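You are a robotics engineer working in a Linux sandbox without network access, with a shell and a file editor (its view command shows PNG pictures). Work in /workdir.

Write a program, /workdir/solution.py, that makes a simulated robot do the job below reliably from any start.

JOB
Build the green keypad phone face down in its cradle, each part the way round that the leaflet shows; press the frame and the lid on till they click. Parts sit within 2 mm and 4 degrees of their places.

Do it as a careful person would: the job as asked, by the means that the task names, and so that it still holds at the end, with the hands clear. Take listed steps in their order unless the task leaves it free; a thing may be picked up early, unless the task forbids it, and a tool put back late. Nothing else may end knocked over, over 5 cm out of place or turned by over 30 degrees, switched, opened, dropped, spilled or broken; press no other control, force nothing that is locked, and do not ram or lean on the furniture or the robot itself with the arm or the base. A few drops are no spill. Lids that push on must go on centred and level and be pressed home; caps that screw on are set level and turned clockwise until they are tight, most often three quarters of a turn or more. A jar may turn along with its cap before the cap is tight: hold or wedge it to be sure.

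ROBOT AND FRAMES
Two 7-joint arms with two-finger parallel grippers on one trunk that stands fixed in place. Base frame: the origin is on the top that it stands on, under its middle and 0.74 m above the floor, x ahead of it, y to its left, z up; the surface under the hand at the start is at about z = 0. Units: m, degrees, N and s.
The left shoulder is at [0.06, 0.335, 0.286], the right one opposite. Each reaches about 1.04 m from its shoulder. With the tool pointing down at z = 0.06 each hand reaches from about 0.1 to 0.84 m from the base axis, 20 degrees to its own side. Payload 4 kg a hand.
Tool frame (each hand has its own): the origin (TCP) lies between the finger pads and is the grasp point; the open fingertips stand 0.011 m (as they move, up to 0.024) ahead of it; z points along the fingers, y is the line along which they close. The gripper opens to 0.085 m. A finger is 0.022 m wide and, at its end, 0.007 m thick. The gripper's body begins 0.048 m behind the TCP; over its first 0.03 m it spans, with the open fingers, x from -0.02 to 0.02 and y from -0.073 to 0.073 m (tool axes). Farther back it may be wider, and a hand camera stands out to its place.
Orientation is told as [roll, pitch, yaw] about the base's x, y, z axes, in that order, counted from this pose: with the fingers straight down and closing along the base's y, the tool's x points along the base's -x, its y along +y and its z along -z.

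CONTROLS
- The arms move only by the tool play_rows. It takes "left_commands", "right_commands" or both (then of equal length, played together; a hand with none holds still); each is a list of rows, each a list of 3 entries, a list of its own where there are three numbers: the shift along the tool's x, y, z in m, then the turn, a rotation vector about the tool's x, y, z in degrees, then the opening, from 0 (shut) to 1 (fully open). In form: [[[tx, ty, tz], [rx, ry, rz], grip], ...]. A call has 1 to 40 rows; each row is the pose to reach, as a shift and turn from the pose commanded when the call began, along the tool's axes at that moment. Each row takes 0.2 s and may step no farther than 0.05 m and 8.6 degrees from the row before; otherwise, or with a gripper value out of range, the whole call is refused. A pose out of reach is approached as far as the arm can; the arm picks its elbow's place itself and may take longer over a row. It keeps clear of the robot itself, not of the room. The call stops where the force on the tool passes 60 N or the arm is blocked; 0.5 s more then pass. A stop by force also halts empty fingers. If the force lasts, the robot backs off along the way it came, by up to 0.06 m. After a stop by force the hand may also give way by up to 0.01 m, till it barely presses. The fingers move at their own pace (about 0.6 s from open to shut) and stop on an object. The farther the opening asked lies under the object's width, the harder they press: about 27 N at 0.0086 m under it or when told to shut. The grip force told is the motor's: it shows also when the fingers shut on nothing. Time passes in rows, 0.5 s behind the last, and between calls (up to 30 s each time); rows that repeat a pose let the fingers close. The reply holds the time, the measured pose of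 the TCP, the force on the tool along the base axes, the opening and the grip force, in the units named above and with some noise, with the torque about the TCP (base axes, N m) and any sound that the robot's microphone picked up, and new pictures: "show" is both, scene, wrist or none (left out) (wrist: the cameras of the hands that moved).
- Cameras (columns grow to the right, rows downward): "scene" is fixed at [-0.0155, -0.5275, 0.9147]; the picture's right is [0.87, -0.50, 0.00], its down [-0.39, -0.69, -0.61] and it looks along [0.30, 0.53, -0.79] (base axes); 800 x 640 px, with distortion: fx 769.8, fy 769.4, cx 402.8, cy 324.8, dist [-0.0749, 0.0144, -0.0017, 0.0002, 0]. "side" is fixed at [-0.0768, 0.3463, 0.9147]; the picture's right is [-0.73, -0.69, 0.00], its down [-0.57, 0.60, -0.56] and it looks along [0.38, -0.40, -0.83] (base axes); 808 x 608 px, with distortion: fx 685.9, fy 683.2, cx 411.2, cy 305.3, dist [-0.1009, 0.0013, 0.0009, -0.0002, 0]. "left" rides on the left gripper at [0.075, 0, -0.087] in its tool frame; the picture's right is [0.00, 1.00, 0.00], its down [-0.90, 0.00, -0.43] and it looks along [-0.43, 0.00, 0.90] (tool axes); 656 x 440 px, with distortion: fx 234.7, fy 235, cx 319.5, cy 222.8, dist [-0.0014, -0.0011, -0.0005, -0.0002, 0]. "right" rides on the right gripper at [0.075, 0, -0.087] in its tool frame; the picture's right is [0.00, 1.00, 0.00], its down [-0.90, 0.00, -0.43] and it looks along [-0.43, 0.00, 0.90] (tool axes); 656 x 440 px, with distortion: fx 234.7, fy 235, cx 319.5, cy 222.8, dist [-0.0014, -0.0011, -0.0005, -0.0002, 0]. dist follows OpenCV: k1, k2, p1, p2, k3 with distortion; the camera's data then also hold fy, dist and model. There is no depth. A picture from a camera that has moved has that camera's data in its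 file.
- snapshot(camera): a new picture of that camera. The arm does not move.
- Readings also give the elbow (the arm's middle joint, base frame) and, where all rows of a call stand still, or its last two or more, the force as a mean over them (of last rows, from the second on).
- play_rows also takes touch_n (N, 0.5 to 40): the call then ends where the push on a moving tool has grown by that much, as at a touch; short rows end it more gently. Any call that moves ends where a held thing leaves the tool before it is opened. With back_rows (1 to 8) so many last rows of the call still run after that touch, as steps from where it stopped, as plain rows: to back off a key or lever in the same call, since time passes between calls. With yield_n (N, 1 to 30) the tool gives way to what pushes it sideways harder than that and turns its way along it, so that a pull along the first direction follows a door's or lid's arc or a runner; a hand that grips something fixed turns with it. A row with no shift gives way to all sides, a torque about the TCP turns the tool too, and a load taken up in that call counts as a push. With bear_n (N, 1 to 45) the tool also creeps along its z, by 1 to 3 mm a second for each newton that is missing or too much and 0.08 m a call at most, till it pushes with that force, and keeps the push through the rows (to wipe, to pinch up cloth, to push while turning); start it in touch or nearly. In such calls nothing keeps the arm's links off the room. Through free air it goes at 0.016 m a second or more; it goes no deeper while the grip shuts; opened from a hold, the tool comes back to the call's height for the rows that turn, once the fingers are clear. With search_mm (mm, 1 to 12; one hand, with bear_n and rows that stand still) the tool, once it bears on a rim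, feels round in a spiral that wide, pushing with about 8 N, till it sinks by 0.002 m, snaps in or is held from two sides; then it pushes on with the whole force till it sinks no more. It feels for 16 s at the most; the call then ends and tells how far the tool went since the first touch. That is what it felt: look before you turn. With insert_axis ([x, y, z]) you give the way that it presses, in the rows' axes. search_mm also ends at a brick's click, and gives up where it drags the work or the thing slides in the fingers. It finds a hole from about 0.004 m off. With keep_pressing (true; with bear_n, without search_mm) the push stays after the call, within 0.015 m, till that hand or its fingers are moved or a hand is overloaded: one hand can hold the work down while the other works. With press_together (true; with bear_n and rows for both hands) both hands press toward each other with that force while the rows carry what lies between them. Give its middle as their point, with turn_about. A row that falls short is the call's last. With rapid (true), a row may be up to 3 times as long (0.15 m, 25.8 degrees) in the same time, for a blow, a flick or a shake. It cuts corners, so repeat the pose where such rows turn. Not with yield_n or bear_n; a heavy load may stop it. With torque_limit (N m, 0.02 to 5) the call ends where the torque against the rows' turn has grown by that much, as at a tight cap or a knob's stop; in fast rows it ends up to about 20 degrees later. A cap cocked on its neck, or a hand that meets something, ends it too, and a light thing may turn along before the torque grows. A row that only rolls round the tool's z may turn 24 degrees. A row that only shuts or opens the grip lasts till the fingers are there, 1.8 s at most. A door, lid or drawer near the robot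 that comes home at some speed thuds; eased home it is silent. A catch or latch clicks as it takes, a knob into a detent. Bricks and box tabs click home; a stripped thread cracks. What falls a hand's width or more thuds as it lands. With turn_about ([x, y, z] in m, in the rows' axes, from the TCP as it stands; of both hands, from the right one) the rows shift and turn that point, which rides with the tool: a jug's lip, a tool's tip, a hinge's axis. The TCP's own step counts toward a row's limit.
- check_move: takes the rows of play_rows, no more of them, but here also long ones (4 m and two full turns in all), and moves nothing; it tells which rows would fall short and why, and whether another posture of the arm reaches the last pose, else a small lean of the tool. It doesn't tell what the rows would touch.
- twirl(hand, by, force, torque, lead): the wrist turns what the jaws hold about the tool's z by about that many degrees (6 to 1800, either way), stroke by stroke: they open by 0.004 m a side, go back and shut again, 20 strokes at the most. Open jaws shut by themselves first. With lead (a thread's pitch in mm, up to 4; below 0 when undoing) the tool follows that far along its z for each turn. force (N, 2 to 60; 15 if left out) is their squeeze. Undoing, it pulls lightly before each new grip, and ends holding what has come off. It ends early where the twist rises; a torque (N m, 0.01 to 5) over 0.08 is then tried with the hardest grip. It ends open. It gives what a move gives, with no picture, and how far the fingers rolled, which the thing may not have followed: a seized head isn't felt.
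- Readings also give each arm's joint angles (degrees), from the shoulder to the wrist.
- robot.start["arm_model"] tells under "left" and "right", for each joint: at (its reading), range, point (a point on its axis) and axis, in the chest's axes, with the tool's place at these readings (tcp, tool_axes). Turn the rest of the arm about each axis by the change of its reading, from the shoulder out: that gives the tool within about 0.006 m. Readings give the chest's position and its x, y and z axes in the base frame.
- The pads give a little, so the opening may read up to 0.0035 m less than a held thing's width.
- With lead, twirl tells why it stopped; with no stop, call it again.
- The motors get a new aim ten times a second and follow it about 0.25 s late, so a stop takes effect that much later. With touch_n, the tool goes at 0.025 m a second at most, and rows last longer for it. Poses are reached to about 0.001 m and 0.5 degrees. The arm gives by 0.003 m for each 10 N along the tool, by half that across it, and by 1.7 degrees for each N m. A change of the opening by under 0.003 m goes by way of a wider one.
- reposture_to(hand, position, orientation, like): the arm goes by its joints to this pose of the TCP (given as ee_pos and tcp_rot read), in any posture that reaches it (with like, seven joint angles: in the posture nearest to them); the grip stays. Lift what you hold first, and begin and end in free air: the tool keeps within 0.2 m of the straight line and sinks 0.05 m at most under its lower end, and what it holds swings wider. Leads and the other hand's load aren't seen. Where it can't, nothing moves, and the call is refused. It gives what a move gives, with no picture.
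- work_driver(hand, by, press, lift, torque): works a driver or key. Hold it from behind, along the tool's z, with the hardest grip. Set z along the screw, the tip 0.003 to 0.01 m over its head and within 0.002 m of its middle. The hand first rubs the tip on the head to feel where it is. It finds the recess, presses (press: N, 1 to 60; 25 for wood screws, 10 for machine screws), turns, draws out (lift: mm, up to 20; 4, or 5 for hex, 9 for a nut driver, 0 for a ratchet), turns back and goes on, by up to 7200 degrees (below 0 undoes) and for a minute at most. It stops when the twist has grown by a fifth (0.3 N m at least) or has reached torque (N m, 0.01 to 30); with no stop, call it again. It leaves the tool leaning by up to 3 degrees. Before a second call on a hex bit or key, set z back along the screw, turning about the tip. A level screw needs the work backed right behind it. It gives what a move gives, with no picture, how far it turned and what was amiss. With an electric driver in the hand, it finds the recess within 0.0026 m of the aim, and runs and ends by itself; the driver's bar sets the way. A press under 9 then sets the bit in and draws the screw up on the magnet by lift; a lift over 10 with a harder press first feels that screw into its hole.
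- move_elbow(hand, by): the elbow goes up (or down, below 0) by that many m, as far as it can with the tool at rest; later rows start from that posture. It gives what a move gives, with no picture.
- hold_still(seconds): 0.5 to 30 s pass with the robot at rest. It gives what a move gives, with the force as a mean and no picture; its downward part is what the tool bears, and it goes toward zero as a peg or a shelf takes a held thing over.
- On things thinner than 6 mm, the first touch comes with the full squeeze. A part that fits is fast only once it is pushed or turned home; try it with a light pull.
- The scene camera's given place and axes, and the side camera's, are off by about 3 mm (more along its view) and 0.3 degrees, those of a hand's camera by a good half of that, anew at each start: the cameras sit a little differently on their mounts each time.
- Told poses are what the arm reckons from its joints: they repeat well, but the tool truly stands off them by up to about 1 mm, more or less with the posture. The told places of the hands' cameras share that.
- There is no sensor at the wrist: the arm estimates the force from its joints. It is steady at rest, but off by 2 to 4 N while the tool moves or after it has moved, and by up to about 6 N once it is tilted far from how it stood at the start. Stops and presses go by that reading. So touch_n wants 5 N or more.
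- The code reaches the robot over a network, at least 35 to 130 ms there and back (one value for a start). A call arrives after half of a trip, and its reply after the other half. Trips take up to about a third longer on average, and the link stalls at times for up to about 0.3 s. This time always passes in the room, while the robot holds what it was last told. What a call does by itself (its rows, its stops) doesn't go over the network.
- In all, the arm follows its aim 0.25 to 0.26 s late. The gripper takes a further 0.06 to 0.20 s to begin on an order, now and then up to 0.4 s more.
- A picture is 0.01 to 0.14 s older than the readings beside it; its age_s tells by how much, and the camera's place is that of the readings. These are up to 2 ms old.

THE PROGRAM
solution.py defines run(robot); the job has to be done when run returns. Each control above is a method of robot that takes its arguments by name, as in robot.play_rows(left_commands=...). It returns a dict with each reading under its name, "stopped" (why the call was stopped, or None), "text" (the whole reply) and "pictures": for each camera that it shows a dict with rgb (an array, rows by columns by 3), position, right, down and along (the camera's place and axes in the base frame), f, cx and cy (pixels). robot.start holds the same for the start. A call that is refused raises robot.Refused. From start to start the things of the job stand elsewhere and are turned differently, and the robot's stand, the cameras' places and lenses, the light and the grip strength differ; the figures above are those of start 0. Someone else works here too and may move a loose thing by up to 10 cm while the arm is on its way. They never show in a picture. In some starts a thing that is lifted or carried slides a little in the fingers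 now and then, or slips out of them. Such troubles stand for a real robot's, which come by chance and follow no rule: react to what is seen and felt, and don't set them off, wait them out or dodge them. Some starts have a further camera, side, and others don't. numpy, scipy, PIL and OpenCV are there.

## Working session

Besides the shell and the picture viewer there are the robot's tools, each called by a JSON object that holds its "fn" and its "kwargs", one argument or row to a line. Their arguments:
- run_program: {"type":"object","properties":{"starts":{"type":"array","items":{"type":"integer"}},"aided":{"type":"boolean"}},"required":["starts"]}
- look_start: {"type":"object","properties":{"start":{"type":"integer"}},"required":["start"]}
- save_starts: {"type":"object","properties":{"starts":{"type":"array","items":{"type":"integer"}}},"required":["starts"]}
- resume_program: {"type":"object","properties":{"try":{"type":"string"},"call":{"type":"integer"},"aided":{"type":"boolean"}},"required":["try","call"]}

Start 0 reads:
t: 0.0
left_ee_pos: [0.5067, 0.1959, 0.2426]
left_tcp_rot: [0.0, 0.0, 0.0]
left_force: [0.0, 0.0, 0.0]
left_moment: [0.0, 0.0, 0.0]
left_gripper_width: 0.0851
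left_finger_force: 0.0
left_joint angles: [-5.3, 28.6, -34.1, 86.4, 16.6, 70.2, 148.8]
left_elbow: [0.2569, 0.3549, 0.657]
right_ee_pos: [0.4502, -0.3049, 0.258]
right_tcp_rot: [-0.1, -0.1, 0.0]
right_force: [0.0, 0.0, 0.0]
right_moment: [0.0, 0.0, 0.0]
right_gripper_width: 0.0851
right_finger_force: 0.0
right_joint angles: [-46.4, 42.7, -88.8, 98.0, 43.1, 83.3, 131.7]
right_elbow: [0.245, -0.5409, 0.6]
chest position: [-0.0001, -0.0002, 0.2857]
chest axes: [[1.0, -0.0002, 0.0], [0.0002, 1.0, 0.0], [0.0, 0.0, 1.0]]
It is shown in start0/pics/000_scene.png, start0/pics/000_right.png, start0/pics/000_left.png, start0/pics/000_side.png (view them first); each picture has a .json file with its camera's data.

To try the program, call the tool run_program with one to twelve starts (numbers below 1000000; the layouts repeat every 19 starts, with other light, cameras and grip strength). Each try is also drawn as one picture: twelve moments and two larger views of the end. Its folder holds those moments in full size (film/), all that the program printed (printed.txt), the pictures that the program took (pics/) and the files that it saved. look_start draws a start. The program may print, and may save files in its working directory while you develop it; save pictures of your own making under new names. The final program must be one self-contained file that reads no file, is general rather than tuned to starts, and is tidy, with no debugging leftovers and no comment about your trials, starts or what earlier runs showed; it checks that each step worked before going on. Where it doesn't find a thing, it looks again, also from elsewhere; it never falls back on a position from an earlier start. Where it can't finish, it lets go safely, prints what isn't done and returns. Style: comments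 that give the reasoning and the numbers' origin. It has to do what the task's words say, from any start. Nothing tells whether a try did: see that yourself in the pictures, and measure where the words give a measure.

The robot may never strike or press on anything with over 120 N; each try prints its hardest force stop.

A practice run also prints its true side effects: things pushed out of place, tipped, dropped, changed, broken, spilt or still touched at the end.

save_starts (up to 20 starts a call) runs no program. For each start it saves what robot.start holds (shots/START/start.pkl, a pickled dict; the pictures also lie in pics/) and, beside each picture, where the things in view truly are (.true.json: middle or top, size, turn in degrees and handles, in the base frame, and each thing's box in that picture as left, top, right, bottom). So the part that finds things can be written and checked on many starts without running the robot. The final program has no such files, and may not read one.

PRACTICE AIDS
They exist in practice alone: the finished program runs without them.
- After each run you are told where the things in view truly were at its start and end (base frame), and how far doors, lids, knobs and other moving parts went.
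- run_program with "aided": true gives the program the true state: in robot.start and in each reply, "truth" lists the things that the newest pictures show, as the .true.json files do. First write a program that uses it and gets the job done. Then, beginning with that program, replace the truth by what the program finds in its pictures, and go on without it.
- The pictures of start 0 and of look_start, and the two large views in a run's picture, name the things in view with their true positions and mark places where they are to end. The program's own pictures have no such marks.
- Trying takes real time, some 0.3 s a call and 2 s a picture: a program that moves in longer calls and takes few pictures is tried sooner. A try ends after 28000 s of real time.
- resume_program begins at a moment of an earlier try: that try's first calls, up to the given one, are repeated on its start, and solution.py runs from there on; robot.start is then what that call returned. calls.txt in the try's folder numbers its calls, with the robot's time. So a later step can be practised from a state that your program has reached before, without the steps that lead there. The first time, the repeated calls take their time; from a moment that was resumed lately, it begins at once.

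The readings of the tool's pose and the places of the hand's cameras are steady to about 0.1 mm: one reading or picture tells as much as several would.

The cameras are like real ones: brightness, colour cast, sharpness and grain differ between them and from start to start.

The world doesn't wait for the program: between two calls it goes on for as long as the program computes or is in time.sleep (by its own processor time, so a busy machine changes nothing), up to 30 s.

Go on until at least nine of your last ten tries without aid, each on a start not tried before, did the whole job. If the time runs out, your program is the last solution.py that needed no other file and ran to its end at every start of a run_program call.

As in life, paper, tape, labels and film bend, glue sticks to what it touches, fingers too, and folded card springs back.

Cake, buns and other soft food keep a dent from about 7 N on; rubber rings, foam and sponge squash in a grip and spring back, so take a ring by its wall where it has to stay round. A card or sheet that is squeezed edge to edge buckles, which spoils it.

```bash
cd /workdir; ls -laR . | head -60; nproc; free -g; python3 -c "import cv2, scipy, numpy; print(cv2.__version__, scipy.__version__, numpy.__version__)"; pip list 2>/dev/null
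```

```text
.:
total 16
drwxr-xr-x  4 agent agent 4096 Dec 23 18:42 .
drwxr-xr-x 22 root  root  4096 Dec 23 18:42 ..
drwxr-xr-x  2 agent agent 4096 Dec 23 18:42 pics
drwxr-xr-x  3 agent agent 4096 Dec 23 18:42 start0

./pics:
total 8
drwxr-xr-x 2 agent agent 4096 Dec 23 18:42 .
drwxr-xr-x 4 agent agent 4096 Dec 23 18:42 ..

./start0:
total 12
drwxr-xr-x 3 agent agent 4096 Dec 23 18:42 .
drwxr-xr-x 4 agent agent 4096 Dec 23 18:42 ..
drwxr-xr-x 2 agent agent 4096 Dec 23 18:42 pics

./start0/pics:
total 2056
drwxr-xr-x 2 agent agent   4096 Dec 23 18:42 .
drwxr-xr-x 3 agent agent   4096 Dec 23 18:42 ..
-rw-r--r-- 1 agent agent    278 Jan  1  1970 000_left.json
-rw-r--r-- 1 agent agent 360101 Jan  1  1970 000_left.png
-rw-r--r-- 1 agent agent    278 Jan  1  1970 000_right.json
-rw-r--r-- 1 agent agent 334776 Jan  1  1970 000_right.png
-rw-r--r-- 1 agent agent    279 Jan  1  1970 000_scene.json
-rw-r--r-- 1 agent agent 647634 Jan  1  1970 000_scene.png
-rw-r--r-- 1 agent agent    279 Jan  1  1970 000_side.json
-rw-r--r-- 1 agent agent 732495 Jan  1  1970 000_side.png
2
               total        used        free      shared  buff/cache   available
Mem:               3           0           3           0           0           3
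Swap:              0           0           0
4.12.0 1.16.1 2.3.5
```

View /workdir/start0/pics/000_scene.png

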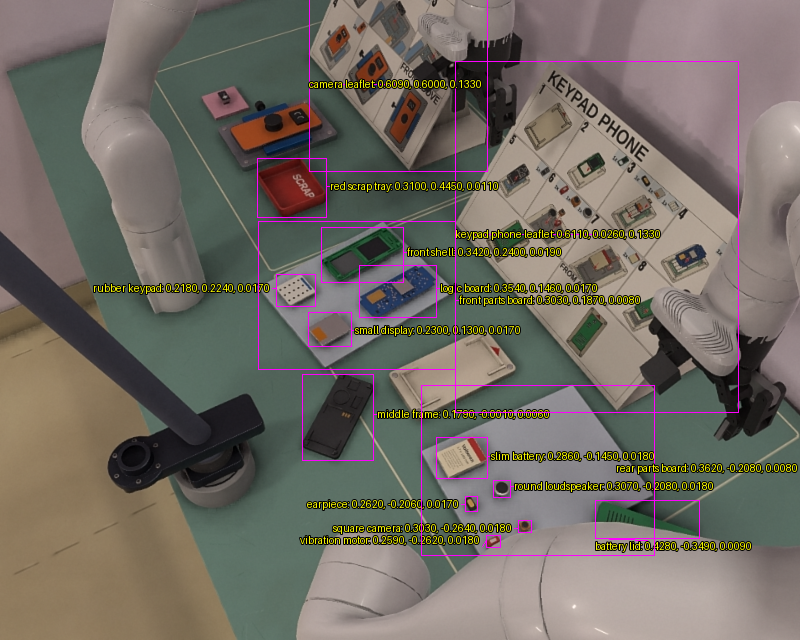

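View /workdir/start0/pics/000_right.png

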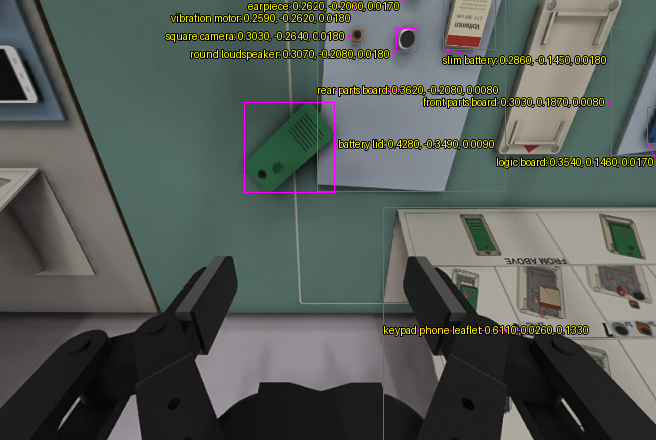

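View /workdir/start0/pics/000_left.png

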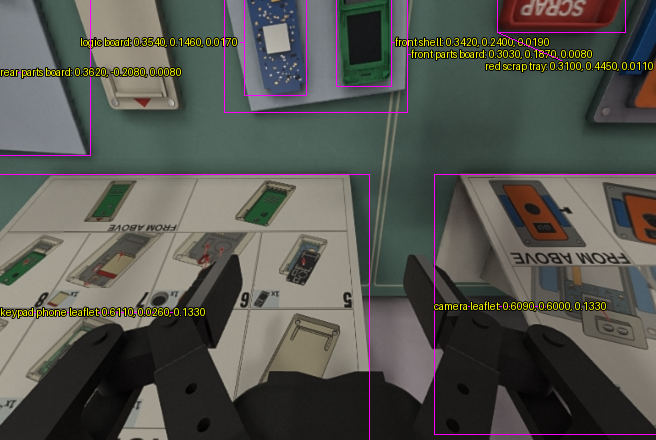

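View /workdir/start0/pics/000_side.png

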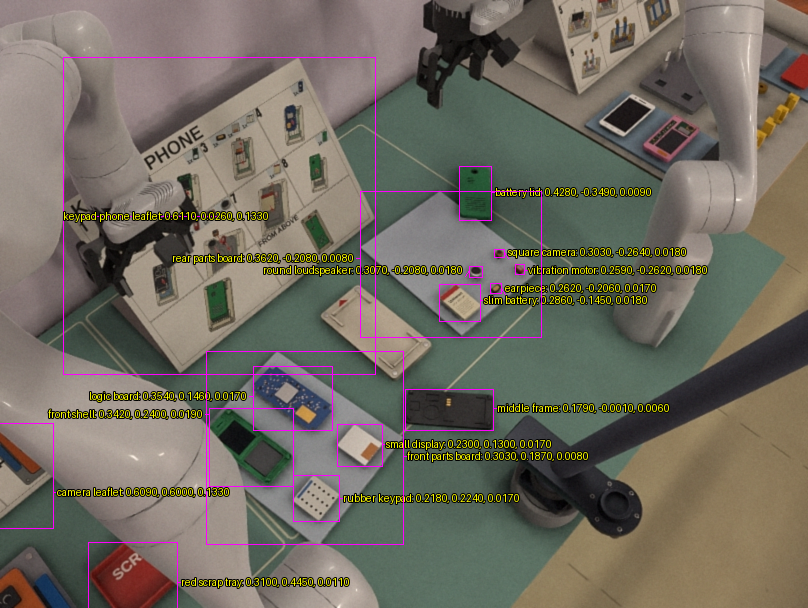

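{"fn": "save_starts", "kwargs": {
  "starts": [0,1,2,3,4,5,6,7,8,9,10,11,12,13,14,15,16,17,18]
}}

```text
shots/0: start.pkl, pics/000_scene.true.json, pics/000_right.true.json, pics/000_left.true.json, pics/000_side.true.json
shots/1: start.pkl, pics/000_scene.true.json, pics/000_right.true.json, pics/000_left.true.json, pics/000_side.true.json
shots/2: start.pkl, pics/000_scene.true.json, pics/000_right.true.json, pics/000_left.true.json, pics/000_side.true.json
shots/3: start.pkl, pics/000_scene.true.json, pics/000_right.true.json, pics/000_left.true.json, pics/000_side.true.json
shots/4: start.pkl, pics/000_scene.true.json, pics/000_right.true.json, pics/000_left.true.json, pics/000_side.true.json
shots/5: start.pkl, pics/000_scene.true.json, pics/000_right.true.json, pics/000_left.true.json, pics/000_side.true.json
shots/6: start.pkl, pics/000_scene.true.json, pics/000_right.true.json, pics/000_left.true.json, pics/000_side.true.json
shots/7: start.pkl, pics/000_scene.true.json, pics/000_right.true.json, pics/000_left.true.json, pics/000_side.true.json
shots/8: start.pkl, pics/000_scene.true.json, pics/000_right.true.json, pics/000_left.true.json, pics/000_side.true.json
shots/9: start.pkl, pics/000_scene.true.json, pics/000_right.true.json, pics/000_left.true.json, pics/000_side.true.json
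shots/10: start.pkl, pics/000_scene.true.json, pics/000_right.true.json, pics/000_left.true.json, pics/000_side.true.json
shots/11: start.pkl, pics/000_scene.true.json, pics/000_right.true.json, pics/000_left.true.json, pics/000_side.true.json
shots/12: start.pkl, pics/000_scene.true.json, pics/000_right.true.json, pics/000_left.true.json, pics/000_side.true.json
shots/13: start.pkl, pics/000_scene.true.json, pics/000_right.true.json, pics/000_left.true.json, pics/000_side.true.json
shots/14: start.pkl, pics/000_scene.true.json, pics/000_right.true.json, pics/000_left.true.json, pics/000_side.true.json
shots/15: start.pkl, pics/000_scene.true.json, pics/000_right.true.json, pics/000_left.true.json, pics/000_side.true.json
shots/16: start.pkl, pics/000_scene.true.json, pics/000_right.true.json, pics/000_left.true.json, pics/000_side.true.json
shots/17: start.pkl, pics/000_scene.true.json, pics/000_right.true.json, pics/000_left.true.json, pics/000_side.true.json
shots/18: start.pkl, pics/000_scene.true.json, pics/000_right.true.json, pics/000_left.true.json, pics/000_side.true.json
```

```bash
cd /workdir; cat start0/pics/*.json; which gcc g++ cc; python3 --version; python3 -c "import matplotlib" ; python3 -c "import mujoco"; python3 -c "import torch"; python3 -c "import sklearn"; python3 -c "import skimage"
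```

```text
{"position": [0.4306, 0.1961, 0.3299], "right": [-0.0001, 1.0, -0.0004], "down": [0.9024, 0.0004, 0.4307], "along": [0.4308, -0.0003, -0.9024], "f": 234.7, "cx": 319.5, "cy": 222.8, "fy": 235.0, "dist": [-0.0014, -0.0011, -0.0005, -0.0002, 0], "model": "radial", "age_s": 0.097}{"position": [0.3748, -0.3044, 0.3459], "right": [0.0006, 1.0, -0.0016], "down": [0.9017, 0.0002, 0.4323], "along": [0.4323, -0.0017, -0.9017], "f": 234.7, "cx": 319.5, "cy": 222.8, "fy": 235.0, "dist": [-0.0014, -0.0011, -0.0005, -0.0002, 0], "model": "radial", "age_s": 0.089}{"position": [-0.0155, -0.5275, 0.9147], "right": [0.8684, -0.4959, 0.0], "down": [-0.3913, -0.6852, -0.6143], "along": [0.3047, 0.5335, -0.7891], "f": 769.8, "cx": 402.8, "cy": 324.8, "fy": 769.4, "dist": [-0.0749, 0.0144, -0.0017, 0.0002, 0], "model": "radial", "age_s": 0.088}{"position": [-0.0768, 0.3463, 0.9147], "right": [-0.7269, -0.6868, 0.0], "down": [-0.5705, 0.6038, -0.5568], "along": [0.3824, -0.4047, -0.8307], "f": 685.9, "cx": 411.2, "cy": 305.3, "fy": 683.2, "dist": [-0.1009, 0.0013, 0.0009, -0.0002, 0], "model": "radial", "age_s": 0.089}Python 3.13.15which: no gcc in (/usr/local/sbin:/usr/local/bin:/usr/sbin:/usr/bin:/sbin:/bin)
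which: no g++ in (/usr/local/sbin:/usr/local/bin:/usr/sbin:/usr/bin:/sbin:/bin)
which: no cc in (/usr/local/sbin:/usr/local/bin:/usr/sbin:/usr/bin:/sbin:/bin)
Traceback (most recent call last):
  File "<string>", line 1, in <module>
    import matplotlib
ModuleNotFoundError: No module named 'matplotlib'
Traceback (most recent call last):
  File "<string>", line 1, in <module>
    import torch
ModuleNotFoundError: No module named 'torch'
Traceback (most recent call last):
  File "<string>", line 1, in <module>
    import sklearn
ModuleNotFoundError: No module named 'sklearn'
Traceback (most recent call last):
  File "<string>", line 1, in <module>
    import skimage
ModuleNotFoundError: No module named 'skimage'
```

```bash
cd /workdir; cat shots/0/pics/000_scene.true.json; echo; python3 - <<'E'
import pickle
s=pickle.load(open('shots/0/start.pkl','rb'))
for k,v in s.items():
    if k=='pictures':
        for c,p in v.items(): print(c,{a:(b if a!='rgb' else b.shape) for a,b in p.items()})
    else: print(k,v)
E
ls shots/0/pics; python3 -c "help('modules')" 2>/dev/null | tail -80
```

```text
{"time_s": 0.0, "things": [{"name": "front shell", "centre": [0.342, 0.24, 0.019], "size": [0.054, 0.126, 0.008], "yaw": -83.0, "tilt": 0, "foot_top_z": [0.015, 0.024], "box": [321, 227, 403, 282]}, {"name": "rubber keypad", "centre": [0.218, 0.224, 0.017], "size": [0.044, 0.046, 0.003], "yaw": -83.0, "tilt": 0, "foot_top_z": [0.015, 0.018], "box": [276, 274, 315, 306]}, {"name": "small display", "centre": [0.23, 0.13, 0.017], "size": [0.04, 0.05, 0.003], "yaw": -83.0, "tilt": 0, "foot_top_z": [0.015, 0.018], "box": [308, 312, 351, 346]}, {"name": "earpiece", "centre": [0.262, -0.206, 0.017], "size": [0.018, 0.009, 0.003], "yaw": -93.0, "tilt": 0, "foot_top_z": [0.015, 0.018], "box":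 [465, 496, 477, 511]}, {"name": "logic board", "centre": [0.354, 0.146, 0.017], "size": [0.049, 0.121, 0.005], "yaw": -83.0, "tilt": 0, "foot_top_z": [0.015, 0.02], "box": [359, 265, 436, 317]}, {"name": "round loudspeaker", "centre": [0.307, -0.208, 0.018], "size": [0.02, 0.02, 0.006], "yaw": -93.0, "tilt": 0, "foot_top_z": [0.015, 0.021], "box": [493, 480, 510, 497]}, {"name": "square camera", "centre": [0.303, -0.264, 0.018], "size": [0.011, 0.011, 0.006], "yaw": -93.0, "tilt": 0, "foot_top_z": [0.015, 0.021], "box": [518, 520, 531, 532]}, {"name": "vibration motor", "centre": [0.259, -0.262, 0.018], "size": [0.007, 0.016, 0.006], "yaw": -93.0, "tilt": 0, "foot_top_z": [0.015, 0.021], "box": [486, 535, 500, 547]}, {"name": "slim battery", "centre": [0.286, -0.145, 0.018], "size": [0.038, 0.056, 0.006], "yaw": -93.0, "tilt": 0, "foot_top_z": [0.015, 0.021], "box": [436, 437, 487, 478]}, {"name": "middle frame", "centre": [0.179, -0.001, 0.006], "size": [0.054, 0.126, 0.012], "yaw": -51.0, "tilt": 0, "foot_top_z": [0.0, 0.012], "box": [302, 374, 373, 460]}, {"name": "battery lid", "centre": [0.428, -0.349, 0.009], "size": [0.054, 0.126, 0.009], "yaw": -139.0, "tilt": 5, "foot_top_z": [0.0, 0.018], "box": [595, 500, 699, 538]}, {"name": "keypad phone leaflet", "centre": [0.611, 0.026, 0.133], "size": [0.42, 0.193, 0.265], "yaw": -90.0, "tilt": 0, "foot_top_z": [0.0, 0.265], "box": [455, 61, 738, 412]}, {"name": "rear parts board", "centre": [0.362, -0.208, 0.008], "size": [0.19, 0.24, 0.015], "yaw": -93.0, "tilt": 0, "foot_top_z": [0.0, 0.015], "box": [421, 385, 654, 555]}, {"name": "front parts board", "centre": [0.303, 0.187, 0.008], "size": [0.19, 0.24, 0.015], "yaw": -83.0, "tilt": 0, "foot_top_z": [0.0, 0.015], "box": [258, 221, 455, 369]}, {"name": "red scrap tray",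 "centre": [0.31, 0.445, 0.011], "size": [0.11, 0.085, 0.022], "yaw": -90.0, "tilt": 0, "foot_top_z": [0.0, 0.022], "box": [257, 158, 326, 217]}, {"name": "camera leaflet", "centre": [0.609, 0.6, 0.133], "size": [0.42, 0.193, 0.265], "yaw": -90.0, "tilt": 0, "foot_top_z": [0.0, 0.265], "box": [309, -8, 487, 171]}]}
stopped None
text t: 0.0
left_ee_pos: [0.5067, 0.1959, 0.2426]
left_tcp_rot: [0.0, 0.0, 0.0]
left_force: [0.0, 0.0, 0.0]
left_moment: [0.0, 0.0, 0.0]
left_gripper_width: 0.0851
left_finger_force: 0.0
left_joint angles: [-5.3, 28.6, -34.1, 86.4, 16.6, 70.2, 148.8]
left_elbow: [0.2569, 0.3549, 0.657]
right_ee_pos: [0.4502, -0.3049, 0.258]
right_tcp_rot: [-0.1, -0.1, 0.0]
right_force: [0.0, 0.0, 0.0]
right_moment: [0.0, 0.0, 0.0]
right_gripper_width: 0.0851
right_finger_force: 0.0
right_joint angles: [-46.4, 42.7, -88.8, 98.0, 43.1, 83.3, 131.7]
right_elbow: [0.245, -0.5409, 0.6]
chest position: [-0.0001, -0.0002, 0.2857]
chest axes: [[1.0, -0.0002, 0.0], [0.0002, 1.0, 0.0], [0.0, 0.0, 1.0]]
t 0.0
left_ee_pos [0.5067, 0.1959, 0.2426]
left_tcp_rot [0.0, 0.0, 0.0]
left_force [0.0, 0.0, 0.0]
left_moment [0.0, 0.0, 0.0]
left_gripper_width 0.0851
left_finger_force 0.0
left_joint angles [-5.3, 28.6, -34.1, 86.4, 16.6, 70.2, 148.8]
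left_elbow [0.2569, 0.3549, 0.657]
right_ee_pos [0.4502, -0.3049, 0.258]
right_tcp_rot [-0.1, -0.1, 0.0]
right_force [0.0, 0.0, 0.0]
right_moment [0.0, 0.0, 0.0]
right_gripper_width 0.0851
right_finger_force 0.0
right_joint angles [-46.4, 42.7, -88.8, 98.0, 43.1, 83.3, 131.7]
right_elbow [0.245, -0.5409, 0.6]
chest position [-0.0001, -0.0002, 0.2857]
chest axes [[1.0, -0.0002, 0.0], [0.0002, 1.0, 0.0], [0.0, 0.0, 1.0]]
scene {'position': array([-0.0155, -0.5275,  0.9147]), 'right': array([ 0.8684, -0.4959,  0.    ]), 'down': array([-0.3913, -0.6852, -0.6143]), 'along': array([ 0.3047,  0.5335, -0.7891]), 'f': 769.8, 'cx': 402.8, 'cy': 324.8, 'fy': 769.4, 'dist': array([-0.0749,  0.0144, -0.0017,  0.0002,  0.    ]), 'model': 'radial', 'age_s': 0.088, 'rgb': (640, 800, 3)}
right {'position': array([ 0.3748, -0.3044,  0.3459]), 'right': array([ 6.0e-04,  1.0e+00, -1.6e-03]), 'down': array([9.017e-01, 2.000e-04, 4.323e-01]), 'along': array([ 0.4323, -0.0017, -0.9017]), 'f': 234.7, 'cx': 319.5, 'cy': 222.8, 'fy': 235.0, 'dist': array([-0.0014, -0.0011, -0.0005, -0.0002,  0.    ]), 'model': 'radial', 'age_s': 0.089, 'rgb': (440, 656, 3)}
left {'position': array([0.4306, 0.1961, 0.3299]), 'right': array([-1.e-04,  1.e+00, -4.e-04]), 'down': array([9.024e-01, 4.000e-04, 4.307e-01]), 'along': array([ 4.308e-01, -3.000e-04, -9.024e-01]), 'f': 234.7, 'cx': 319.5, 'cy': 222.8, 'fy': 235.0, 'dist': array([-0.0014, -0.0011, -0.0005, -0.0002,  0.    ]), 'model': 'radial', 'age_s': 0.097, 'rgb': (440, 656, 3)}
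side {'position': array([-0.0768,  0.3463,  0.9147]), 'right': array([-0.7269, -0.6868,  0.    ]), 'down': array([-0.5705,  0.6038, -0.5568]), 'along': array([ 0.3824, -0.4047, -0.8307]), 'f': 685.9, 'cx': 411.2, 'cy': 305.3, 'fy': 683.2, 'dist': array([-0.1009,  0.0013,  0.0009, -0.0002,  0.    ]), 'model': 'radial', 'age_s': 0.089, 'rgb': (608, 808, 3)}
arm_model {'left': {'at': [-5.34, 28.56, -34.1, 86.36, 16.56, 70.17, 148.81], 'range': [[-175.0, 175.0], [-126.0, 126.0], [-175.0, 175.0], [2.0, 145.0], [-175.0, 175.0], [-117.0, 117.0], [-175.0, 175.0]], 'point': [[0.06, 0.33, -0.1283], [0.0595, 0.3354, 0.0], [0.1591, 0.3511, 0.1848], [0.2566, 0.3549, 0.3713], [0.4217, 0.2479, 0.3023], [0.5069, 0.1962, 0.2663], [0.5068, 0.196, 0.0989]], 'axis': [[0.0, 0.0, -1.0], [-0.0931, 0.9957, 0.0], [0.476, 0.0445, 0.8783], [0.4132, 0.8703, -0.268], [0.805, -0.4867, -0.3393], [0.5174, 0.8557, 0.0001], [0.0, 0.0001, -1.0]], 'slides': [False, False, False, False, False, False, False], 'tcp': [0.5068, 0.196, -0.0432], 'tool_axes': [[-1.0, -0.0004, 0.0], [-0.0004, 1.0, 0.0001], [0.0, 0.0001, -1.0]]}, 'right': {'at': [-46.36, 42.67, -88.83, 97.98, 43.13, 83.34, 131.74], 'range': [[-175.0, 175.0], [-126.0, 126.0], [-175.0, 175.0], [2.0, 145.0], [-175.0, 175.0], [-117.0, 117.0], [-175.0, 175.0]], 'point': [[0.06, -0.33, -0.1283], [0.0561, -0.3337, 0.0], [0.1499, -0.4413, 0.1547], [0.2452, -0.541, 0.3137], [0.38, -0.3831, 0.2939], [0.4499, -0.3046, 0.2817], [0.4501, -0.3046, 0.1142]], 'axis': [[0.0, 0.0, 1.0], [0.7237, 0.6902, 0.0], [-0.4678, 0.4905, -0.7353], [-0.4926, 0.5461, 0.6776], [-0.6618, -0.7407, 0.1158], [-0.7458, 0.6661, -0.0019], [-0.0016, 0.0011, 1.0]], 'slides': [False, False, False, False, False, False, False], 'tcp': [0.4503, -0.3048, -0.0278], 'tool_axes': [[-1.0, 0.0004,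 -0.0016], [0.0004, 1.0, -0.0011], [0.0016, -0.0011, -1.0]]}}
000_left.json
000_left.png
000_left.true.json
000_right.json
000_right.png
000_right.true.json
000_scene.json
000_scene.png
000_scene.true.json
000_side.json
000_side.png
000_side.true.json
__future__          _string             fileinput           resource
__hello__           _strptime           fnmatch             rlcompleter
__phello__          _struct             fractions           robot_link
_abc                _suggestions        fsspec              runpy
_aix_support        _symtable           ftplib              sched
_android_support    _sysconfig          functools           scipy
_apple_support      _sysconfigdata__linux_x86_64-linux-gnu gc                  secrets
_ast                _testbuffer         genericpath         select
_asyncio            _testcapi           getopt              selectors
_bisect             _testclinic         getpass             shelve
_blake2             _testclinic_limited gettext             shlex
_bz2                _testexternalinspection glfw                shutil
_codecs             _testimportmultiple glob                signal
_codecs_cn          _testinternalcapi   graphlib            site
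_codecs_hk          _testlimitedcapi    grp                 smtplib
_codecs_iso2022     _testmultiphase     gzip                socket
_codecs_jp          _testsinglephase    hashlib             socketserver
_codecs_kr          _thread             heapq               sqlite3
_codecs_tw          _threading_local    hmac                sre_compile
_collections        _tokenize           html                sre_constants
_collections_abc    _tracemalloc        http                sre_parse
_colorize           _typing             idlelib             ssl
_compat_pickle      _uuid               imaplib             stat
_compression        _warnings           importlib           statistics
_contextvars        _weakref            importlib_resources string
_csv                _weakrefset         inspect             stringprep
_ctypes             _xxtestfuzz         io                  struct
_ctypes_test        _zoneinfo           ipaddress           subprocess
_curses             abc                 itertools           symtable
_curses_panel       absl                json                sys
_datetime           antigravity         keyword             sysconfig
_dbm                argparse            linecache           syslog
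_decimal            array               locale              tabnanny
_elementtree        ast                 logging             tarfile
_functools          asyncio             lzma                tempfile
_gdbm               atexit              mailbox             termios
_hashlib            base64              marshal             test
_heapq              bdb                 math                textwrap
_imp                binascii            mimetypes           this
_interpchannels     bisect              mmap                threading
_interpqueues       builtins            modulefinder        time
_interpreters       bz2                 mujoco              timeit
_io                 cProfile            multiprocessing     tkinter
_ios_support        calendar            netrc               token
_json               cmath               ntpath              tokenize
_locale             cmd                 nturl2path          tomllib
_lsprof             code                numbers             trace
_lzma               codecs              numpy               traceback
_markupbase         codeop              opcode              tracemalloc
_md5                collections         operator            tty
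_multibytecodec     colorsys            optparse            turtle
_multiprocessing    compileall          os                  turtledemo
_opcode             concurrent          pathlib             types
_opcode_metadata    configparser        pdb                 typing
_operator           contextlib          pickle              typing_extensions
_osx_support        contextvars         pickletools         unicodedata
_pickle             copy                pkgutil             unittest
_posixshmem         copyreg             platform            urllib
_posixsubprocess    csv                 plistlib            uuid
_py_abc             ctypes              poplib              venv
_pydatetime         curses              posix               warnings
_pydecimal          cv2                 posixpath           wave
_pyio               dataclasses         pprint              weakref
_pylong             datetime            profile             webbrowser
_pyrepl             dbm                 pstats              wsgiref
_queue              decimal             pty                 xml
_random             difflib             pwd                 xmlrpc
_sha1               dis                 py_compile          xxlimited
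_sha2               doctest             pyclbr              xxlimited_35
_sha3               email               pydoc               xxsubtype
_signal             encodings           pydoc_data          zipapp
_sitebuiltins       ensurepip           pyexpat             zipfile
_socket             enum                queue               zipimport
_sqlite3            errno               quopri              zipp
_sre                etils               random              zlib
_ssl                faulthandler        re                  zoneinfo

Enter any module name to get more help.  Or, type "modules spam" to search
for modules whose name or summary contain the string "spam".
```

```bash
cd /workdir; mkdir -p dev out; python3 - <<'E'
import pickle, json, cv2, numpy as np, glob
ims=[]
for s in range(19):
    st=pickle.load(open(f'shots/{s}/start.pkl','rb'))
    T={}
    for f in glob.glob(f'shots/{s}/pics/*.true.json'):
        for t in json.load(open(f))['things']: T[t['name']]=t
    print('==',s,list(st['pictures']),{c:(p['rgb'].shape,p['f']) for c,p in st['pictures'].items()}, st['left_ee_pos'],st['right_ee_pos'],st['chest position'], st['pictures']['scene']['position'])
    print('   '+'; '.join(f"{n}:{t['centre']},{t['yaw']},{t['tilt']}" for n,t in T.items()))
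    im=st['pictures']['scene']['rgb'][:,:,::-1]
    im=cv2.resize(im,(500,400),interpolation=cv2.INTER_AREA).copy()
    cv2.putText(im,str(s),(5,25),0,0.9,(0,255,255),2)
    ims.append(im)
ims.append(ims[0]*0)
cv2.imwrite('out/m1.png',np.vstack([np.hstack(ims[i*4:i*4+4]) for i in range(3)]))
cv2.imwrite('out/m2.png',np.vstack([np.hstack(ims[i*4:i*4+4]) for i in range(3,5)]))
E
```

```text
== 0 ['scene', 'right', 'left', 'side'] {'scene': ((640, 800, 3), 769.8), 'right': ((440, 656, 3), 234.7), 'left': ((440, 656, 3), 234.7), 'side': ((608, 808, 3), 685.9)} [0.5067, 0.1959, 0.2426] [0.4502, -0.3049, 0.258] [-0.0001, -0.0002, 0.2857] [-0.0155 -0.5275  0.9147]
   front shell:[0.342, 0.24, 0.019],-83.0,0; rubber keypad:[0.218, 0.224, 0.017],-83.0,0; small display:[0.23, 0.13, 0.017],-83.0,0; earpiece:[0.262, -0.206, 0.017],-93.0,0; logic board:[0.354, 0.146, 0.017],-83.0,0; round loudspeaker:[0.307, -0.208, 0.018],-93.0,0; square camera:[0.303, -0.264, 0.018],-93.0,0; vibration motor:[0.259, -0.262, 0.018],-93.0,0; slim battery:[0.286, -0.145, 0.018],-93.0,0; middle frame:[0.179, -0.001, 0.006],-51.0,0; battery lid:[0.428, -0.349, 0.009],-139.0,5; keypad phone leaflet:[0.611, 0.026, 0.133],-90.0,0; rear parts board:[0.362, -0.208, 0.008],-93.0,0; front parts board:[0.303, 0.187, 0.008],-83.0,0; red scrap tray:[0.31, 0.445, 0.011],-90.0,0; camera leaflet:[0.609, 0.6, 0.133],-90.0,0
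== 1 ['scene', 'right', 'left', 'side'] {'scene': ((640, 800, 3), 726.7), 'right': ((440, 656, 3), 234.7), 'left': ((440, 656, 3), 234.7), 'side': ((608, 808, 3), 679.2)} [0.4296, 0.416, 0.2492] [0.3757, -0.017, 0.2573] [-0.0, -0.0, 0.2859] [ 0.3983 -0.5875  0.6124]
   front shell:[0.314, 0.35, 0.019],-86.0,0; rubber keypad:[0.189, 0.341, 0.017],-86.0,0; small display:[0.196, 0.247, 0.017],-86.0,0; earpiece:[0.263, -0.125, 0.017],-86.0,0; logic board:[0.321, 0.256, 0.017],-86.0,0; round loudspeaker:[0.308, -0.122, 0.018],-86.0,0; square camera:[0.311, -0.178, 0.018],-86.0,0; vibration motor:[0.267, -0.181, 0.018],-86.0,0; slim battery:[0.278, -0.062, 0.018],-86.0,0; middle frame:[0.413, -0.021, 0.014],82.0,0; battery lid:[0.115, -0.149, 0.004],45.0,0; rear parts board:[0.362, -0.114, 0.008],-86.0,0; keypad phone leaflet:[0.614, 0.046, 0.133],-88.0,0; red scrap tray:[0.31, 0.545, 0.011],-90.0,0; front parts board:[0.273, 0.3, 0.008],-86.0,0; camera bracket:[0.397, 0.7, 0.024],-90.0,0
== 2 ['scene', 'right', 'left', 'side'] {'scene': ((640, 800, 3), 797.8), 'right': ((440, 656, 3), 234.7), 'left': ((440, 656, 3), 234.7), 'side': ((608, 808, 3), 642.7)} [0.4131, 0.201, 0.312] [0.4505, -0.0898, 0.3061] [0.0001, 0.0, 0.2859] [-0.1763 -0.4074  0.8701]
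   front shell:[0.328, 0.336, 0.019],-69.0,0; rubber keypad:[0.212, 0.291, 0.017],-69.0,0; small display:[0.246, 0.203, 0.017],-69.0,0; earpiece:[0.235, -0.17, 0.017],-71.0,0; logic board:[0.362, 0.249, 0.017],-69.0,0; round loudspeaker:[0.277, -0.156, 0.018],-71.0,0; square camera:[0.295, -0.209, 0.018],-71.0,0; vibration motor:[0.253, -0.223, 0.018],-71.0,0; slim battery:[0.234, -0.105, 0.018],-71.0,0; middle frame:[0.173, 0.051, 0.006],-94.0,0; battery lid:[0.294, -0.302, 0.009],164.0,4; keypad phone leaflet:[0.618, 0.204, 0.133],-91.0,0; rear parts board:[0.328, -0.135, 0.008],-71.0,0; front parts board:[0.303, 0.276, 0.008],-69.0,0
== 3 ['scene', 'right', 'left', 'side'] {'scene': ((640, 800, 3), 708.8), 'right': ((440, 656, 3), 234.7), 'left': ((440, 656, 3), 234.7), 'side': ((608, 808, 3), 615.0)} [0.4507, 0.3046, 0.255] [0.4333, -0.1525, 0.3049] [0.0001, 0.0, 0.2858] [ 0.2471 -0.6952  0.5971]
   front shell:[0.331, 0.298, 0.019],-80.0,0; rubber keypad:[0.208, 0.276, 0.017],-80.0,0; small display:[0.224, 0.184, 0.017],-80.0,0; earpiece:[0.225, -0.113, 0.017],-94.0,0; logic board:[0.347, 0.205, 0.017],-80.0,0; round loudspeaker:[0.27, -0.116, 0.018],-94.0,0; square camera:[0.266, -0.172, 0.018],-94.0,0; vibration motor:[0.222, -0.169, 0.018],-94.0,0; slim battery:[0.249, -0.053, 0.018],-94.0,0; middle frame:[0.407, -0.06, 0.014],-64.0,0; battery lid:[0.355, -0.217, 0.012],56.0,8; front parts board:[0.295, 0.244, 0.008],-80.0,0; keypad phone leaflet:[0.617, 0.096, 0.133],-87.0,0; rear parts board:[0.325, -0.116, 0.008],-94.0,0; red scrap tray:[0.31, 0.545, 0.011],-90.0,0
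== 4 ['scene', 'right', 'left', 'side'] {'scene': ((640, 800, 3), 725.5), 'right': ((440, 656, 3), 234.7), 'left': ((440, 656, 3), 234.7), 'side': ((608, 808, 3), 702.0)} [0.4572, 0.0427, 0.2695] [0.4498, -0.3751, 0.2497] [0.0001, 0.0001, 0.2857] [-0.1858  0.417   0.7533]
   front shell:[0.253, 0.177, 0.019],-66.0,0; rubber keypad:[0.139, 0.125, 0.017],-66.0,0; small display:[0.178, 0.04, 0.017],-66.0,0; earpiece:[0.2, -0.259, 0.017],-90.0,0; logic board:[0.292, 0.091, 0.017],-66.0,0; round loudspeaker:[0.245, -0.259, 0.018],-90.0,0; square camera:[0.245, -0.315, 0.018],-90.0,0; vibration motor:[0.2, -0.315, 0.018],-90.0,0; slim battery:[0.22, -0.197, 0.018],-90.0,0; middle frame:[0.378, -0.213, 0.014],-81.0,0; battery lid:[0.054, -0.152, 0.004],167.0,0; keypad phone leaflet:[0.572, -0.108, 0.133],-90.0,0; rear parts board:[0.3, -0.255, 0.008],-90.0,0; front parts board:[0.232, 0.115, 0.008],-66.0,0
== 5 ['scene', 'right', 'left', 'side'] {'scene': ((640, 800, 3), 692.8), 'right': ((440, 656, 3), 234.7), 'left': ((440, 656, 3), 234.7), 'side': ((608, 808, 3), 630.2)} [0.5168, 0.1669, 0.2427] [0.4754, -0.2628, 0.256] [-0.0001, 0.0, 0.286] [ 0.3161 -0.6882  0.7028]
   front shell:[0.302, 0.251, 0.019],-75.0,0; rubber keypad:[0.182, 0.218, 0.017],-75.0,0; small display:[0.206, 0.128, 0.017],-75.0,0; earpiece:[0.223, -0.184, 0.017],-93.0,0; logic board:[0.327, 0.16, 0.017],-75.0,0; round loudspeaker:[0.268, -0.186, 0.018],-93.0,0; square camera:[0.265, -0.242, 0.018],-93.0,0; vibration motor:[0.22, -0.24, 0.018],-93.0,0; slim battery:[0.247, -0.123, 0.018],-93.0,0; middle frame:[0.339, -0.149, 0.014],-175.0,0; battery lid:[0.192, -0.332, 0.004],-91.0,0; keypad phone leaflet:[0.613, -0.115, 0.133],-88.0,0; rear parts board:[0.323, -0.186, 0.008],-93.0,0; front parts board:[0.271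, 0.194, 0.008],-75.0,0; red scrap tray:[0.31, 0.445, 0.011],-90.0,0
== 6 ['scene', 'right', 'left', 'side'] {'scene': ((640, 800, 3), 733.0), 'right': ((440, 656, 3), 234.7), 'left': ((440, 656, 3), 234.7), 'side': ((608, 808, 3), 654.3)} [0.4181, 0.3476, 0.33] [0.375, -0.0273, 0.3213] [0.0002, -0.0, 0.2859] [-0.2669  0.3764  0.7962]
   front shell:[0.319, 0.282, 0.019],-103.0,0; rubber keypad:[0.197, 0.309, 0.017],-103.0,0; small display:[0.176, 0.217, 0.017],-103.0,0; earpiece:[0.225, -0.059, 0.017],-97.0,0; logic board:[0.298, 0.19, 0.017],-103.0,0; round loudspeaker:[0.269, -0.064, 0.018],-97.0,0; square camera:[0.263, -0.12, 0.018],-97.0,0; vibration motor:[0.218, -0.114, 0.018],-97.0,0; slim battery:[0.252, 0.0, 0.018],-97.0,0; middle frame:[0.207, -0.293, 0.006],-83.0,0; battery lid:[0.387, -0.177, 0.012],17.0,6; rear parts board:[0.325, -0.067, 0.008],-97.0,0; keypad phone leaflet:[0.597, 0.148, 0.133],-82.0,0; front parts board:[0.264, 0.245, 0.008],-103.0,0; red scrap tray:[0.31, 0.545, 0.011],-90.0,0
== 7 ['scene', 'right', 'left', 'side'] {'scene': ((640, 800, 3), 628.4), 'right': ((440, 656, 3), 234.7), 'left': ((440, 656, 3), 234.7), 'side': ((608, 808, 3), 646.8)} [0.4313, 0.1587, 0.3112] [0.4178, -0.1918, 0.3386] [-0.0, 0.0, 0.2859] [ 0.519  -0.753   0.6152]
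   front shell:[0.391, 0.248, 0.019],-114.0,0; rubber keypad:[0.276, 0.298, 0.017],-114.0,0; small display:[0.238, 0.212, 0.017],-114.0,0; earpiece:[0.192, -0.23, 0.017],-76.0,0; logic board:[0.353, 0.162, 0.017],-114.0,0; round loudspeaker:[0.235, -0.219, 0.018],-76.0,0; square camera:[0.249, -0.274, 0.018],-76.0,0; vibration motor:[0.206, -0.285, 0.018],-76.0,0; slim battery:[0.196, -0.165, 0.018],-76.0,0; middle frame:[0.168, 0.01, 0.006],-68.0,0; battery lid:[0.328, -0.344, 0.009],49.0,4; front parts board:[0.33, 0.223, 0.008],-114.0,0; keypad phone leaflet:[0.596, -0.039, 0.133],-88.0,0; rear parts board:[0.288, -0.202, 0.008],-76.0,0
== 8 ['scene', 'right', 'left', 'side'] {'scene': ((640, 800, 3), 728.2), 'right': ((440, 656, 3), 234.7), 'left': ((440, 656, 3), 234.7), 'side': ((608, 808, 3), 690.0)} [0.4706, 0.2727, 0.2854] [0.433, -0.1564, 0.2846] [0.0002, 0.0001, 0.2858] [-0.1017  0.4334  0.8425]
   front shell:[0.395, 0.286, 0.019],-82.0,0; rubber keypad:[0.271, 0.269, 0.017],-82.0,0; small display:[0.284, 0.176, 0.017],-82.0,0; earpiece:[0.249, -0.16, 0.017],-69.0,0; logic board:[0.408, 0.193, 0.017],-82.0,0; round loudspeaker:[0.292, -0.144, 0.018],-69.0,0; square camera:[0.311, -0.197, 0.018],-69.0,0; vibration motor:[0.269, -0.213, 0.018],-69.0,0; slim battery:[0.246, -0.095, 0.018],-69.0,0; middle frame:[0.125, 0.076, 0.006],-12.0,0; battery lid:[0.439, -0.154, 0.012],-149.0,0; rear parts board:[0.342, -0.121, 0.008],-69.0,0; front parts board:[0.357, 0.233, 0.008],-82.0,0; keypad phone leaflet:[0.624, 0.081, 0.133],-90.0,0; red scrap tray:[0.31, 0.545, 0.011],-90.0,0
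== 9 ['scene', 'right', 'left', 'side'] {'scene': ((640, 800, 3), 741.4), 'right': ((440, 656, 3), 234.7), 'left': ((440, 656, 3), 234.7), 'side': ((608, 808, 3), 623.0)} [0.5403, 0.0572, 0.3077] [0.3909, -0.3769, 0.3379] [0.0001, 0.0, 0.2858] [ 0.0627 -0.8908  0.4437]
   front shell:[0.398, 0.185, 0.019],-94.0,0; rubber keypad:[0.273, 0.195, 0.017],-94.0,0; small display:[0.266, 0.101, 0.017],-94.0,0; earpiece:[0.212, -0.303, 0.017],-89.0,0; logic board:[0.391, 0.092, 0.017],-94.0,0; round loudspeaker:[0.257, -0.302, 0.018],-89.0,0; square camera:[0.258, -0.358, 0.018],-89.0,0; vibration motor:[0.213, -0.359, 0.018],-89.0,0; slim battery:[0.231, -0.24, 0.018],-89.0,0; middle frame:[0.356, -0.249, 0.014],-89.0,0; battery lid:[0.349, -0.386, 0.012],-178.0,0; keypad phone leaflet:[0.598, -0.068, 0.133],-89.0,0; rear parts board:[0.312, -0.297, 0.008],-89.0,0; front parts board:[0.35, 0.142, 0.008],-94.0,0
== 10 ['scene', 'right', 'left', 'side'] {'scene': ((640, 800, 3), 678.0), 'right': ((440, 656, 3), 234.7), 'left': ((440, 656, 3), 234.7), 'side': ((608, 808, 3), 654.2)} [0.3689, 0.2738, 0.3296] [0.447, -0.1077, 0.3084] [-0.0, -0.0001, 0.2858] [ 0.4161 -0.5223  0.8417]
   front shell:[0.331, 0.34, 0.019],-98.0,0; rubber keypad:[0.207, 0.358, 0.017],-98.0,0; small display:[0.193, 0.265, 0.017],-98.0,0; earpiece:[0.19, -0.109, 0.017],-99.0,0; logic board:[0.317, 0.247, 0.017],-98.0,0; round loudspeaker:[0.234, -0.116, 0.018],-99.0,0; square camera:[0.225, -0.171, 0.018],-99.0,0; vibration motor:[0.181, -0.164, 0.018],-99.0,0; slim battery:[0.22, -0.051, 0.018],-99.0,0; middle frame:[0.192, 0.088, 0.006],1.0,0; battery lid:[0.321, -0.27, 0.009],131.0,4; keypad phone leaflet:[0.561, 0.029, 0.133],-87.0,0; front parts board:[0.279, 0.3, 0.008],-98.0,0; rear parts board:[0.289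, -0.121, 0.008],-99.0,0; red scrap tray:[0.31, 0.545, 0.011],-90.0,0
== 11 ['scene', 'right', 'left', 'side'] {'scene': ((640, 800, 3), 680.2), 'right': ((440, 656, 3), 234.7), 'left': ((440, 656, 3), 234.7), 'side': ((608, 808, 3), 647.0)} [0.4574, 0.2931, 0.3378] [0.4472, -0.108, 0.2472] [-0.0001, -0.0001, 0.2858] [0.368  0.7187 0.6481]
   front shell:[0.292, 0.315, 0.019],-70.0,0; rubber keypad:[0.175, 0.273, 0.017],-70.0,0; small display:[0.207, 0.184, 0.017],-70.0,0; earpiece:[0.25, -0.109, 0.017],-90.0,0; logic board:[0.324, 0.227, 0.017],-70.0,0; round loudspeaker:[0.295, -0.109, 0.018],-90.0,0; square camera:[0.295, -0.165, 0.018],-90.0,0; vibration motor:[0.25, -0.165, 0.018],-90.0,0; slim battery:[0.27, -0.047, 0.018],-90.0,0; middle frame:[0.426, -0.073, 0.014],-81.0,0; battery lid:[0.089, -0.181, 0.004],-2.0,0; rear parts board:[0.35, -0.105, 0.008],-90.0,0; keypad phone leaflet:[0.616, 0.091, 0.133],-91.0,0; front parts board:[0.266, 0.256, 0.008],-70.0,0; red scrap tray:[0.31, 0.545, 0.011],-90.0,0
== 12 ['scene', 'right', 'left', 'side'] {'scene': ((640, 800, 3), 628.5), 'right': ((440, 656, 3), 234.7), 'left': ((440, 656, 3), 234.7), 'side': ((608, 808, 3), 578.2)} [0.3764, -0.0175, 0.269] [0.4074, -0.4551, 0.3363] [0.0001, 0.0002, 0.2858] [-0.212  -0.7057  0.7243]
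   front shell:[0.267, 0.133, 0.019],-77.0,0; rubber keypad:[0.145, 0.105, 0.017],-77.0,0; small display:[0.165, 0.014, 0.017],-77.0,0; earpiece:[0.166, -0.309, 0.017],-97.0,0; logic board:[0.287, 0.041, 0.017],-77.0,0; round loudspeaker:[0.211, -0.314, 0.018],-97.0,0; square camera:[0.205, -0.37, 0.018],-97.0,0; vibration motor:[0.16, -0.365, 0.018],-97.0,0; slim battery:[0.193, -0.25, 0.018],-97.0,0; middle frame:[0.123, -0.454, 0.01],-40.0,4; battery lid:[0.284, -0.457, 0.009],-154.0,4; front parts board:[0.233, 0.077, 0.008],-77.0,0; keypad phone leaflet:[0.55, -0.222, 0.133],-99.0,0; rear parts board:[0.266, -0.316, 0.008],-97.0,0
== 13 ['scene', 'right', 'left', 'side'] {'scene': ((640, 800, 3), 797.7), 'right': ((440, 656, 3), 234.7), 'left': ((440, 656, 3), 234.7), 'side': ((608, 808, 3), 594.7)} [0.4105, 0.2069, 0.2695] [0.4484, -0.0986, 0.2627] [0.0, 0.0001, 0.2859] [-0.1402  0.3971  0.7876]
   front shell:[0.375, 0.274, 0.019],-88.0,0; rubber keypad:[0.25, 0.27, 0.017],-88.0,0; small display:[0.254, 0.176, 0.017],-88.0,0; earpiece:[0.244, -0.11, 0.017],-101.0,0; logic board:[0.379, 0.18, 0.017],-88.0,0; round loudspeaker:[0.288, -0.119, 0.018],-101.0,0; square camera:[0.277, -0.174, 0.018],-101.0,0; vibration motor:[0.233, -0.165, 0.018],-101.0,0; slim battery:[0.276, -0.053, 0.018],-101.0,0; middle frame:[0.292, -0.365, 0.006],99.0,0; battery lid:[0.464, -0.109, 0.01],-6.0,9; keypad phone leaflet:[0.621, 0.007, 0.133],-90.0,0; front parts board:[0.332, 0.226, 0.008],-88.0,0; rear parts board:[0.343, -0.125, 0.008],-101.0,0; red scrap tray:[0.31, 0.495, 0.011],-90.0,0
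== 14 ['scene', 'right', 'left', 'side'] {'scene': ((640, 800, 3), 661.0), 'right': ((440, 656, 3), 234.7), 'left': ((440, 656, 3), 234.7), 'side': ((608, 808, 3), 642.9)} [0.4725, 0.2685, 0.2836] [0.4564, -0.0622, 0.2449] [0.0001, 0.0002, 0.2858] [ 0.451  -0.6314  0.6378]
   front shell:[0.293, 0.279, 0.019],-75.0,0; rubber keypad:[0.172, 0.246, 0.017],-75.0,0; small display:[0.197, 0.156, 0.017],-75.0,0; earpiece:[0.256, -0.069, 0.017],-126.0,0; logic board:[0.317, 0.188, 0.017],-75.0,0; round loudspeaker:[0.292, -0.095, 0.018],-126.0,0; square camera:[0.26, -0.141, 0.018],-126.0,0; vibration motor:[0.223, -0.115, 0.018],-126.0,0; slim battery:[0.308, -0.03, 0.018],-126.0,0; middle frame:[0.183, -0.239, 0.006],51.0,0; battery lid:[0.387, -0.149, 0.012],34.0,0; keypad phone leaflet:[0.612, 0.046, 0.133],-91.0,0; rear parts board:[0.339, -0.124, 0.008],-126.0,0; front parts board:[0.262, 0.222, 0.008],-75.0,0; red scrap tray:[0.31, 0.545, 0.011],-90.0,0
== 15 ['scene', 'right', 'left', 'side'] {'scene': ((640, 800, 3), 756.3), 'right': ((440, 656, 3), 234.7), 'left': ((440, 656, 3), 234.7), 'side': ((608, 808, 3), 619.7)} [0.5437, -0.0024, 0.318] [0.435, -0.3246, 0.2978] [0.0001, 0.0001, 0.2859] [ 0.301  -0.7115  0.8043]
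   front shell:[0.353, 0.148, 0.019],-86.0,0; rubber keypad:[0.228, 0.14, 0.017],-86.0,0; small display:[0.234, 0.046, 0.017],-86.0,0; earpiece:[0.246, -0.319, 0.017],-105.0,0; logic board:[0.359, 0.054, 0.017],-86.0,0; round loudspeaker:[0.29, -0.331, 0.018],-105.0,0; square camera:[0.275, -0.385, 0.018],-105.0,0; vibration motor:[0.232, -0.373, 0.018],-105.0,0; slim battery:[0.281, -0.264, 0.018],-105.0,0; middle frame:[0.168, -0.447, 0.006],58.0,0; battery lid:[0.219, -0.137, 0.004],-1.0,0; keypad phone leaflet:[0.598, -0.125, 0.133],-90.0,0; rear parts board:[0.344, -0.341, 0.008],-105.0,0; front parts board:[0.311, 0.098, 0.008],-86.0,0
== 16 ['scene', 'right', 'left', 'side'] {'scene': ((640, 800, 3), 692.3), 'right': ((440, 656, 3), 234.7), 'left': ((440, 656, 3), 234.7), 'side': ((608, 808, 3), 633.8)} [0.4449, 0.1173, 0.3104] [0.5191, -0.2633, 0.2898] [-0.0001, -0.0001, 0.2858] [ 0.2255 -0.8047  0.6115]
   front shell:[0.356, 0.241, 0.019],-103.0,0; rubber keypad:[0.235, 0.269, 0.017],-103.0,0; small display:[0.213, 0.178, 0.017],-103.0,0; earpiece:[0.2, -0.183, 0.017],-100.0,0; logic board:[0.335, 0.149, 0.017],-103.0,0; round loudspeaker:[0.244, -0.191, 0.018],-100.0,0; square camera:[0.235, -0.246, 0.018],-100.0,0; vibration motor:[0.191, -0.238, 0.018],-100.0,0; slim battery:[0.23, -0.125, 0.018],-100.0,0; middle frame:[0.366, -0.148, 0.014],-71.0,0; battery lid:[0.336, -0.345, 0.009],-64.0,5; keypad phone leaflet:[0.563, 0.072, 0.133],-92.0,0; front parts board:[0.302, 0.205, 0.008],-103.0,0; rear parts board:[0.299, -0.196, 0.008],-100.0,0
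== 17 ['scene', 'right', 'left', 'side'] {'scene': ((640, 800, 3), 730.6), 'right': ((440, 656, 3), 234.7), 'left': ((440, 656, 3), 234.7), 'side': ((608, 808, 3), 748.8)} [0.4669, 0.2784, 0.3124] [0.4571, -0.0514, 0.2648] [0.0001, -0.0, 0.2859] [-0.0619 -0.4433  0.8714]
   front shell:[0.303, 0.298, 0.019],-97.0,0; rubber keypad:[0.179, 0.313, 0.017],-97.0,0; small display:[0.168, 0.22, 0.017],-97.0,0; earpiece:[0.162, -0.056, 0.017],-102.0,0; logic board:[0.292, 0.205, 0.017],-97.0,0; round loudspeaker:[0.206, -0.066, 0.018],-102.0,0; square camera:[0.194, -0.121, 0.018],-102.0,0; vibration motor:[0.15, -0.111, 0.018],-102.0,0; slim battery:[0.195, 0.0, 0.018],-102.0,0; middle frame:[0.289, -0.062, 0.014],-21.0,0; battery lid:[0.278, -0.295, 0.004],97.0,0; keypad phone leaflet:[0.594, 0.16, 0.133],-84.0,0; rear parts board:[0.261, -0.074, 0.008],-102.0,0; front parts board:[0.253, 0.257, 0.008],-97.0,0; red scrap tray:[0.31, 0.545, 0.011],-90.0,0
== 18 ['scene', 'right', 'left', 'side'] {'scene': ((640, 800, 3), 788.5), 'right': ((440, 656, 3), 234.7), 'left': ((440, 656, 3), 234.7), 'side': ((608, 808, 3), 628.8)} [0.5408, 0.0543, 0.2825] [0.456, -0.2954, 0.288] [0.0001, 0.0001, 0.2858] [ 0.3446 -0.9107  0.3428]
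   front shell:[0.268, 0.155, 0.019],-115.0,0; rubber keypad:[0.154, 0.207, 0.017],-115.0,0; small display:[0.115, 0.121, 0.017],-115.0,0; earpiece:[0.215, -0.212, 0.017],-98.0,0; logic board:[0.229, 0.07, 0.017],-115.0,0; round loudspeaker:[0.26, -0.218, 0.018],-98.0,0; square camera:[0.252, -0.274, 0.018],-98.0,0; vibration motor:[0.208, -0.268, 0.018],-98.0,0; slim battery:[0.243, -0.153, 0.018],-98.0,0; middle frame:[0.091, -0.125, 0.006],-174.0,0; battery lid:[0.372, -0.312, 0.012],132.0,0; keypad phone leaflet:[0.567, -0.053, 0.133],-91.0,0; rear parts board:[0.315, -0.221, 0.008],-98.0,0; front parts board:[0.207, 0.131, 0.008],-115.0,0
```

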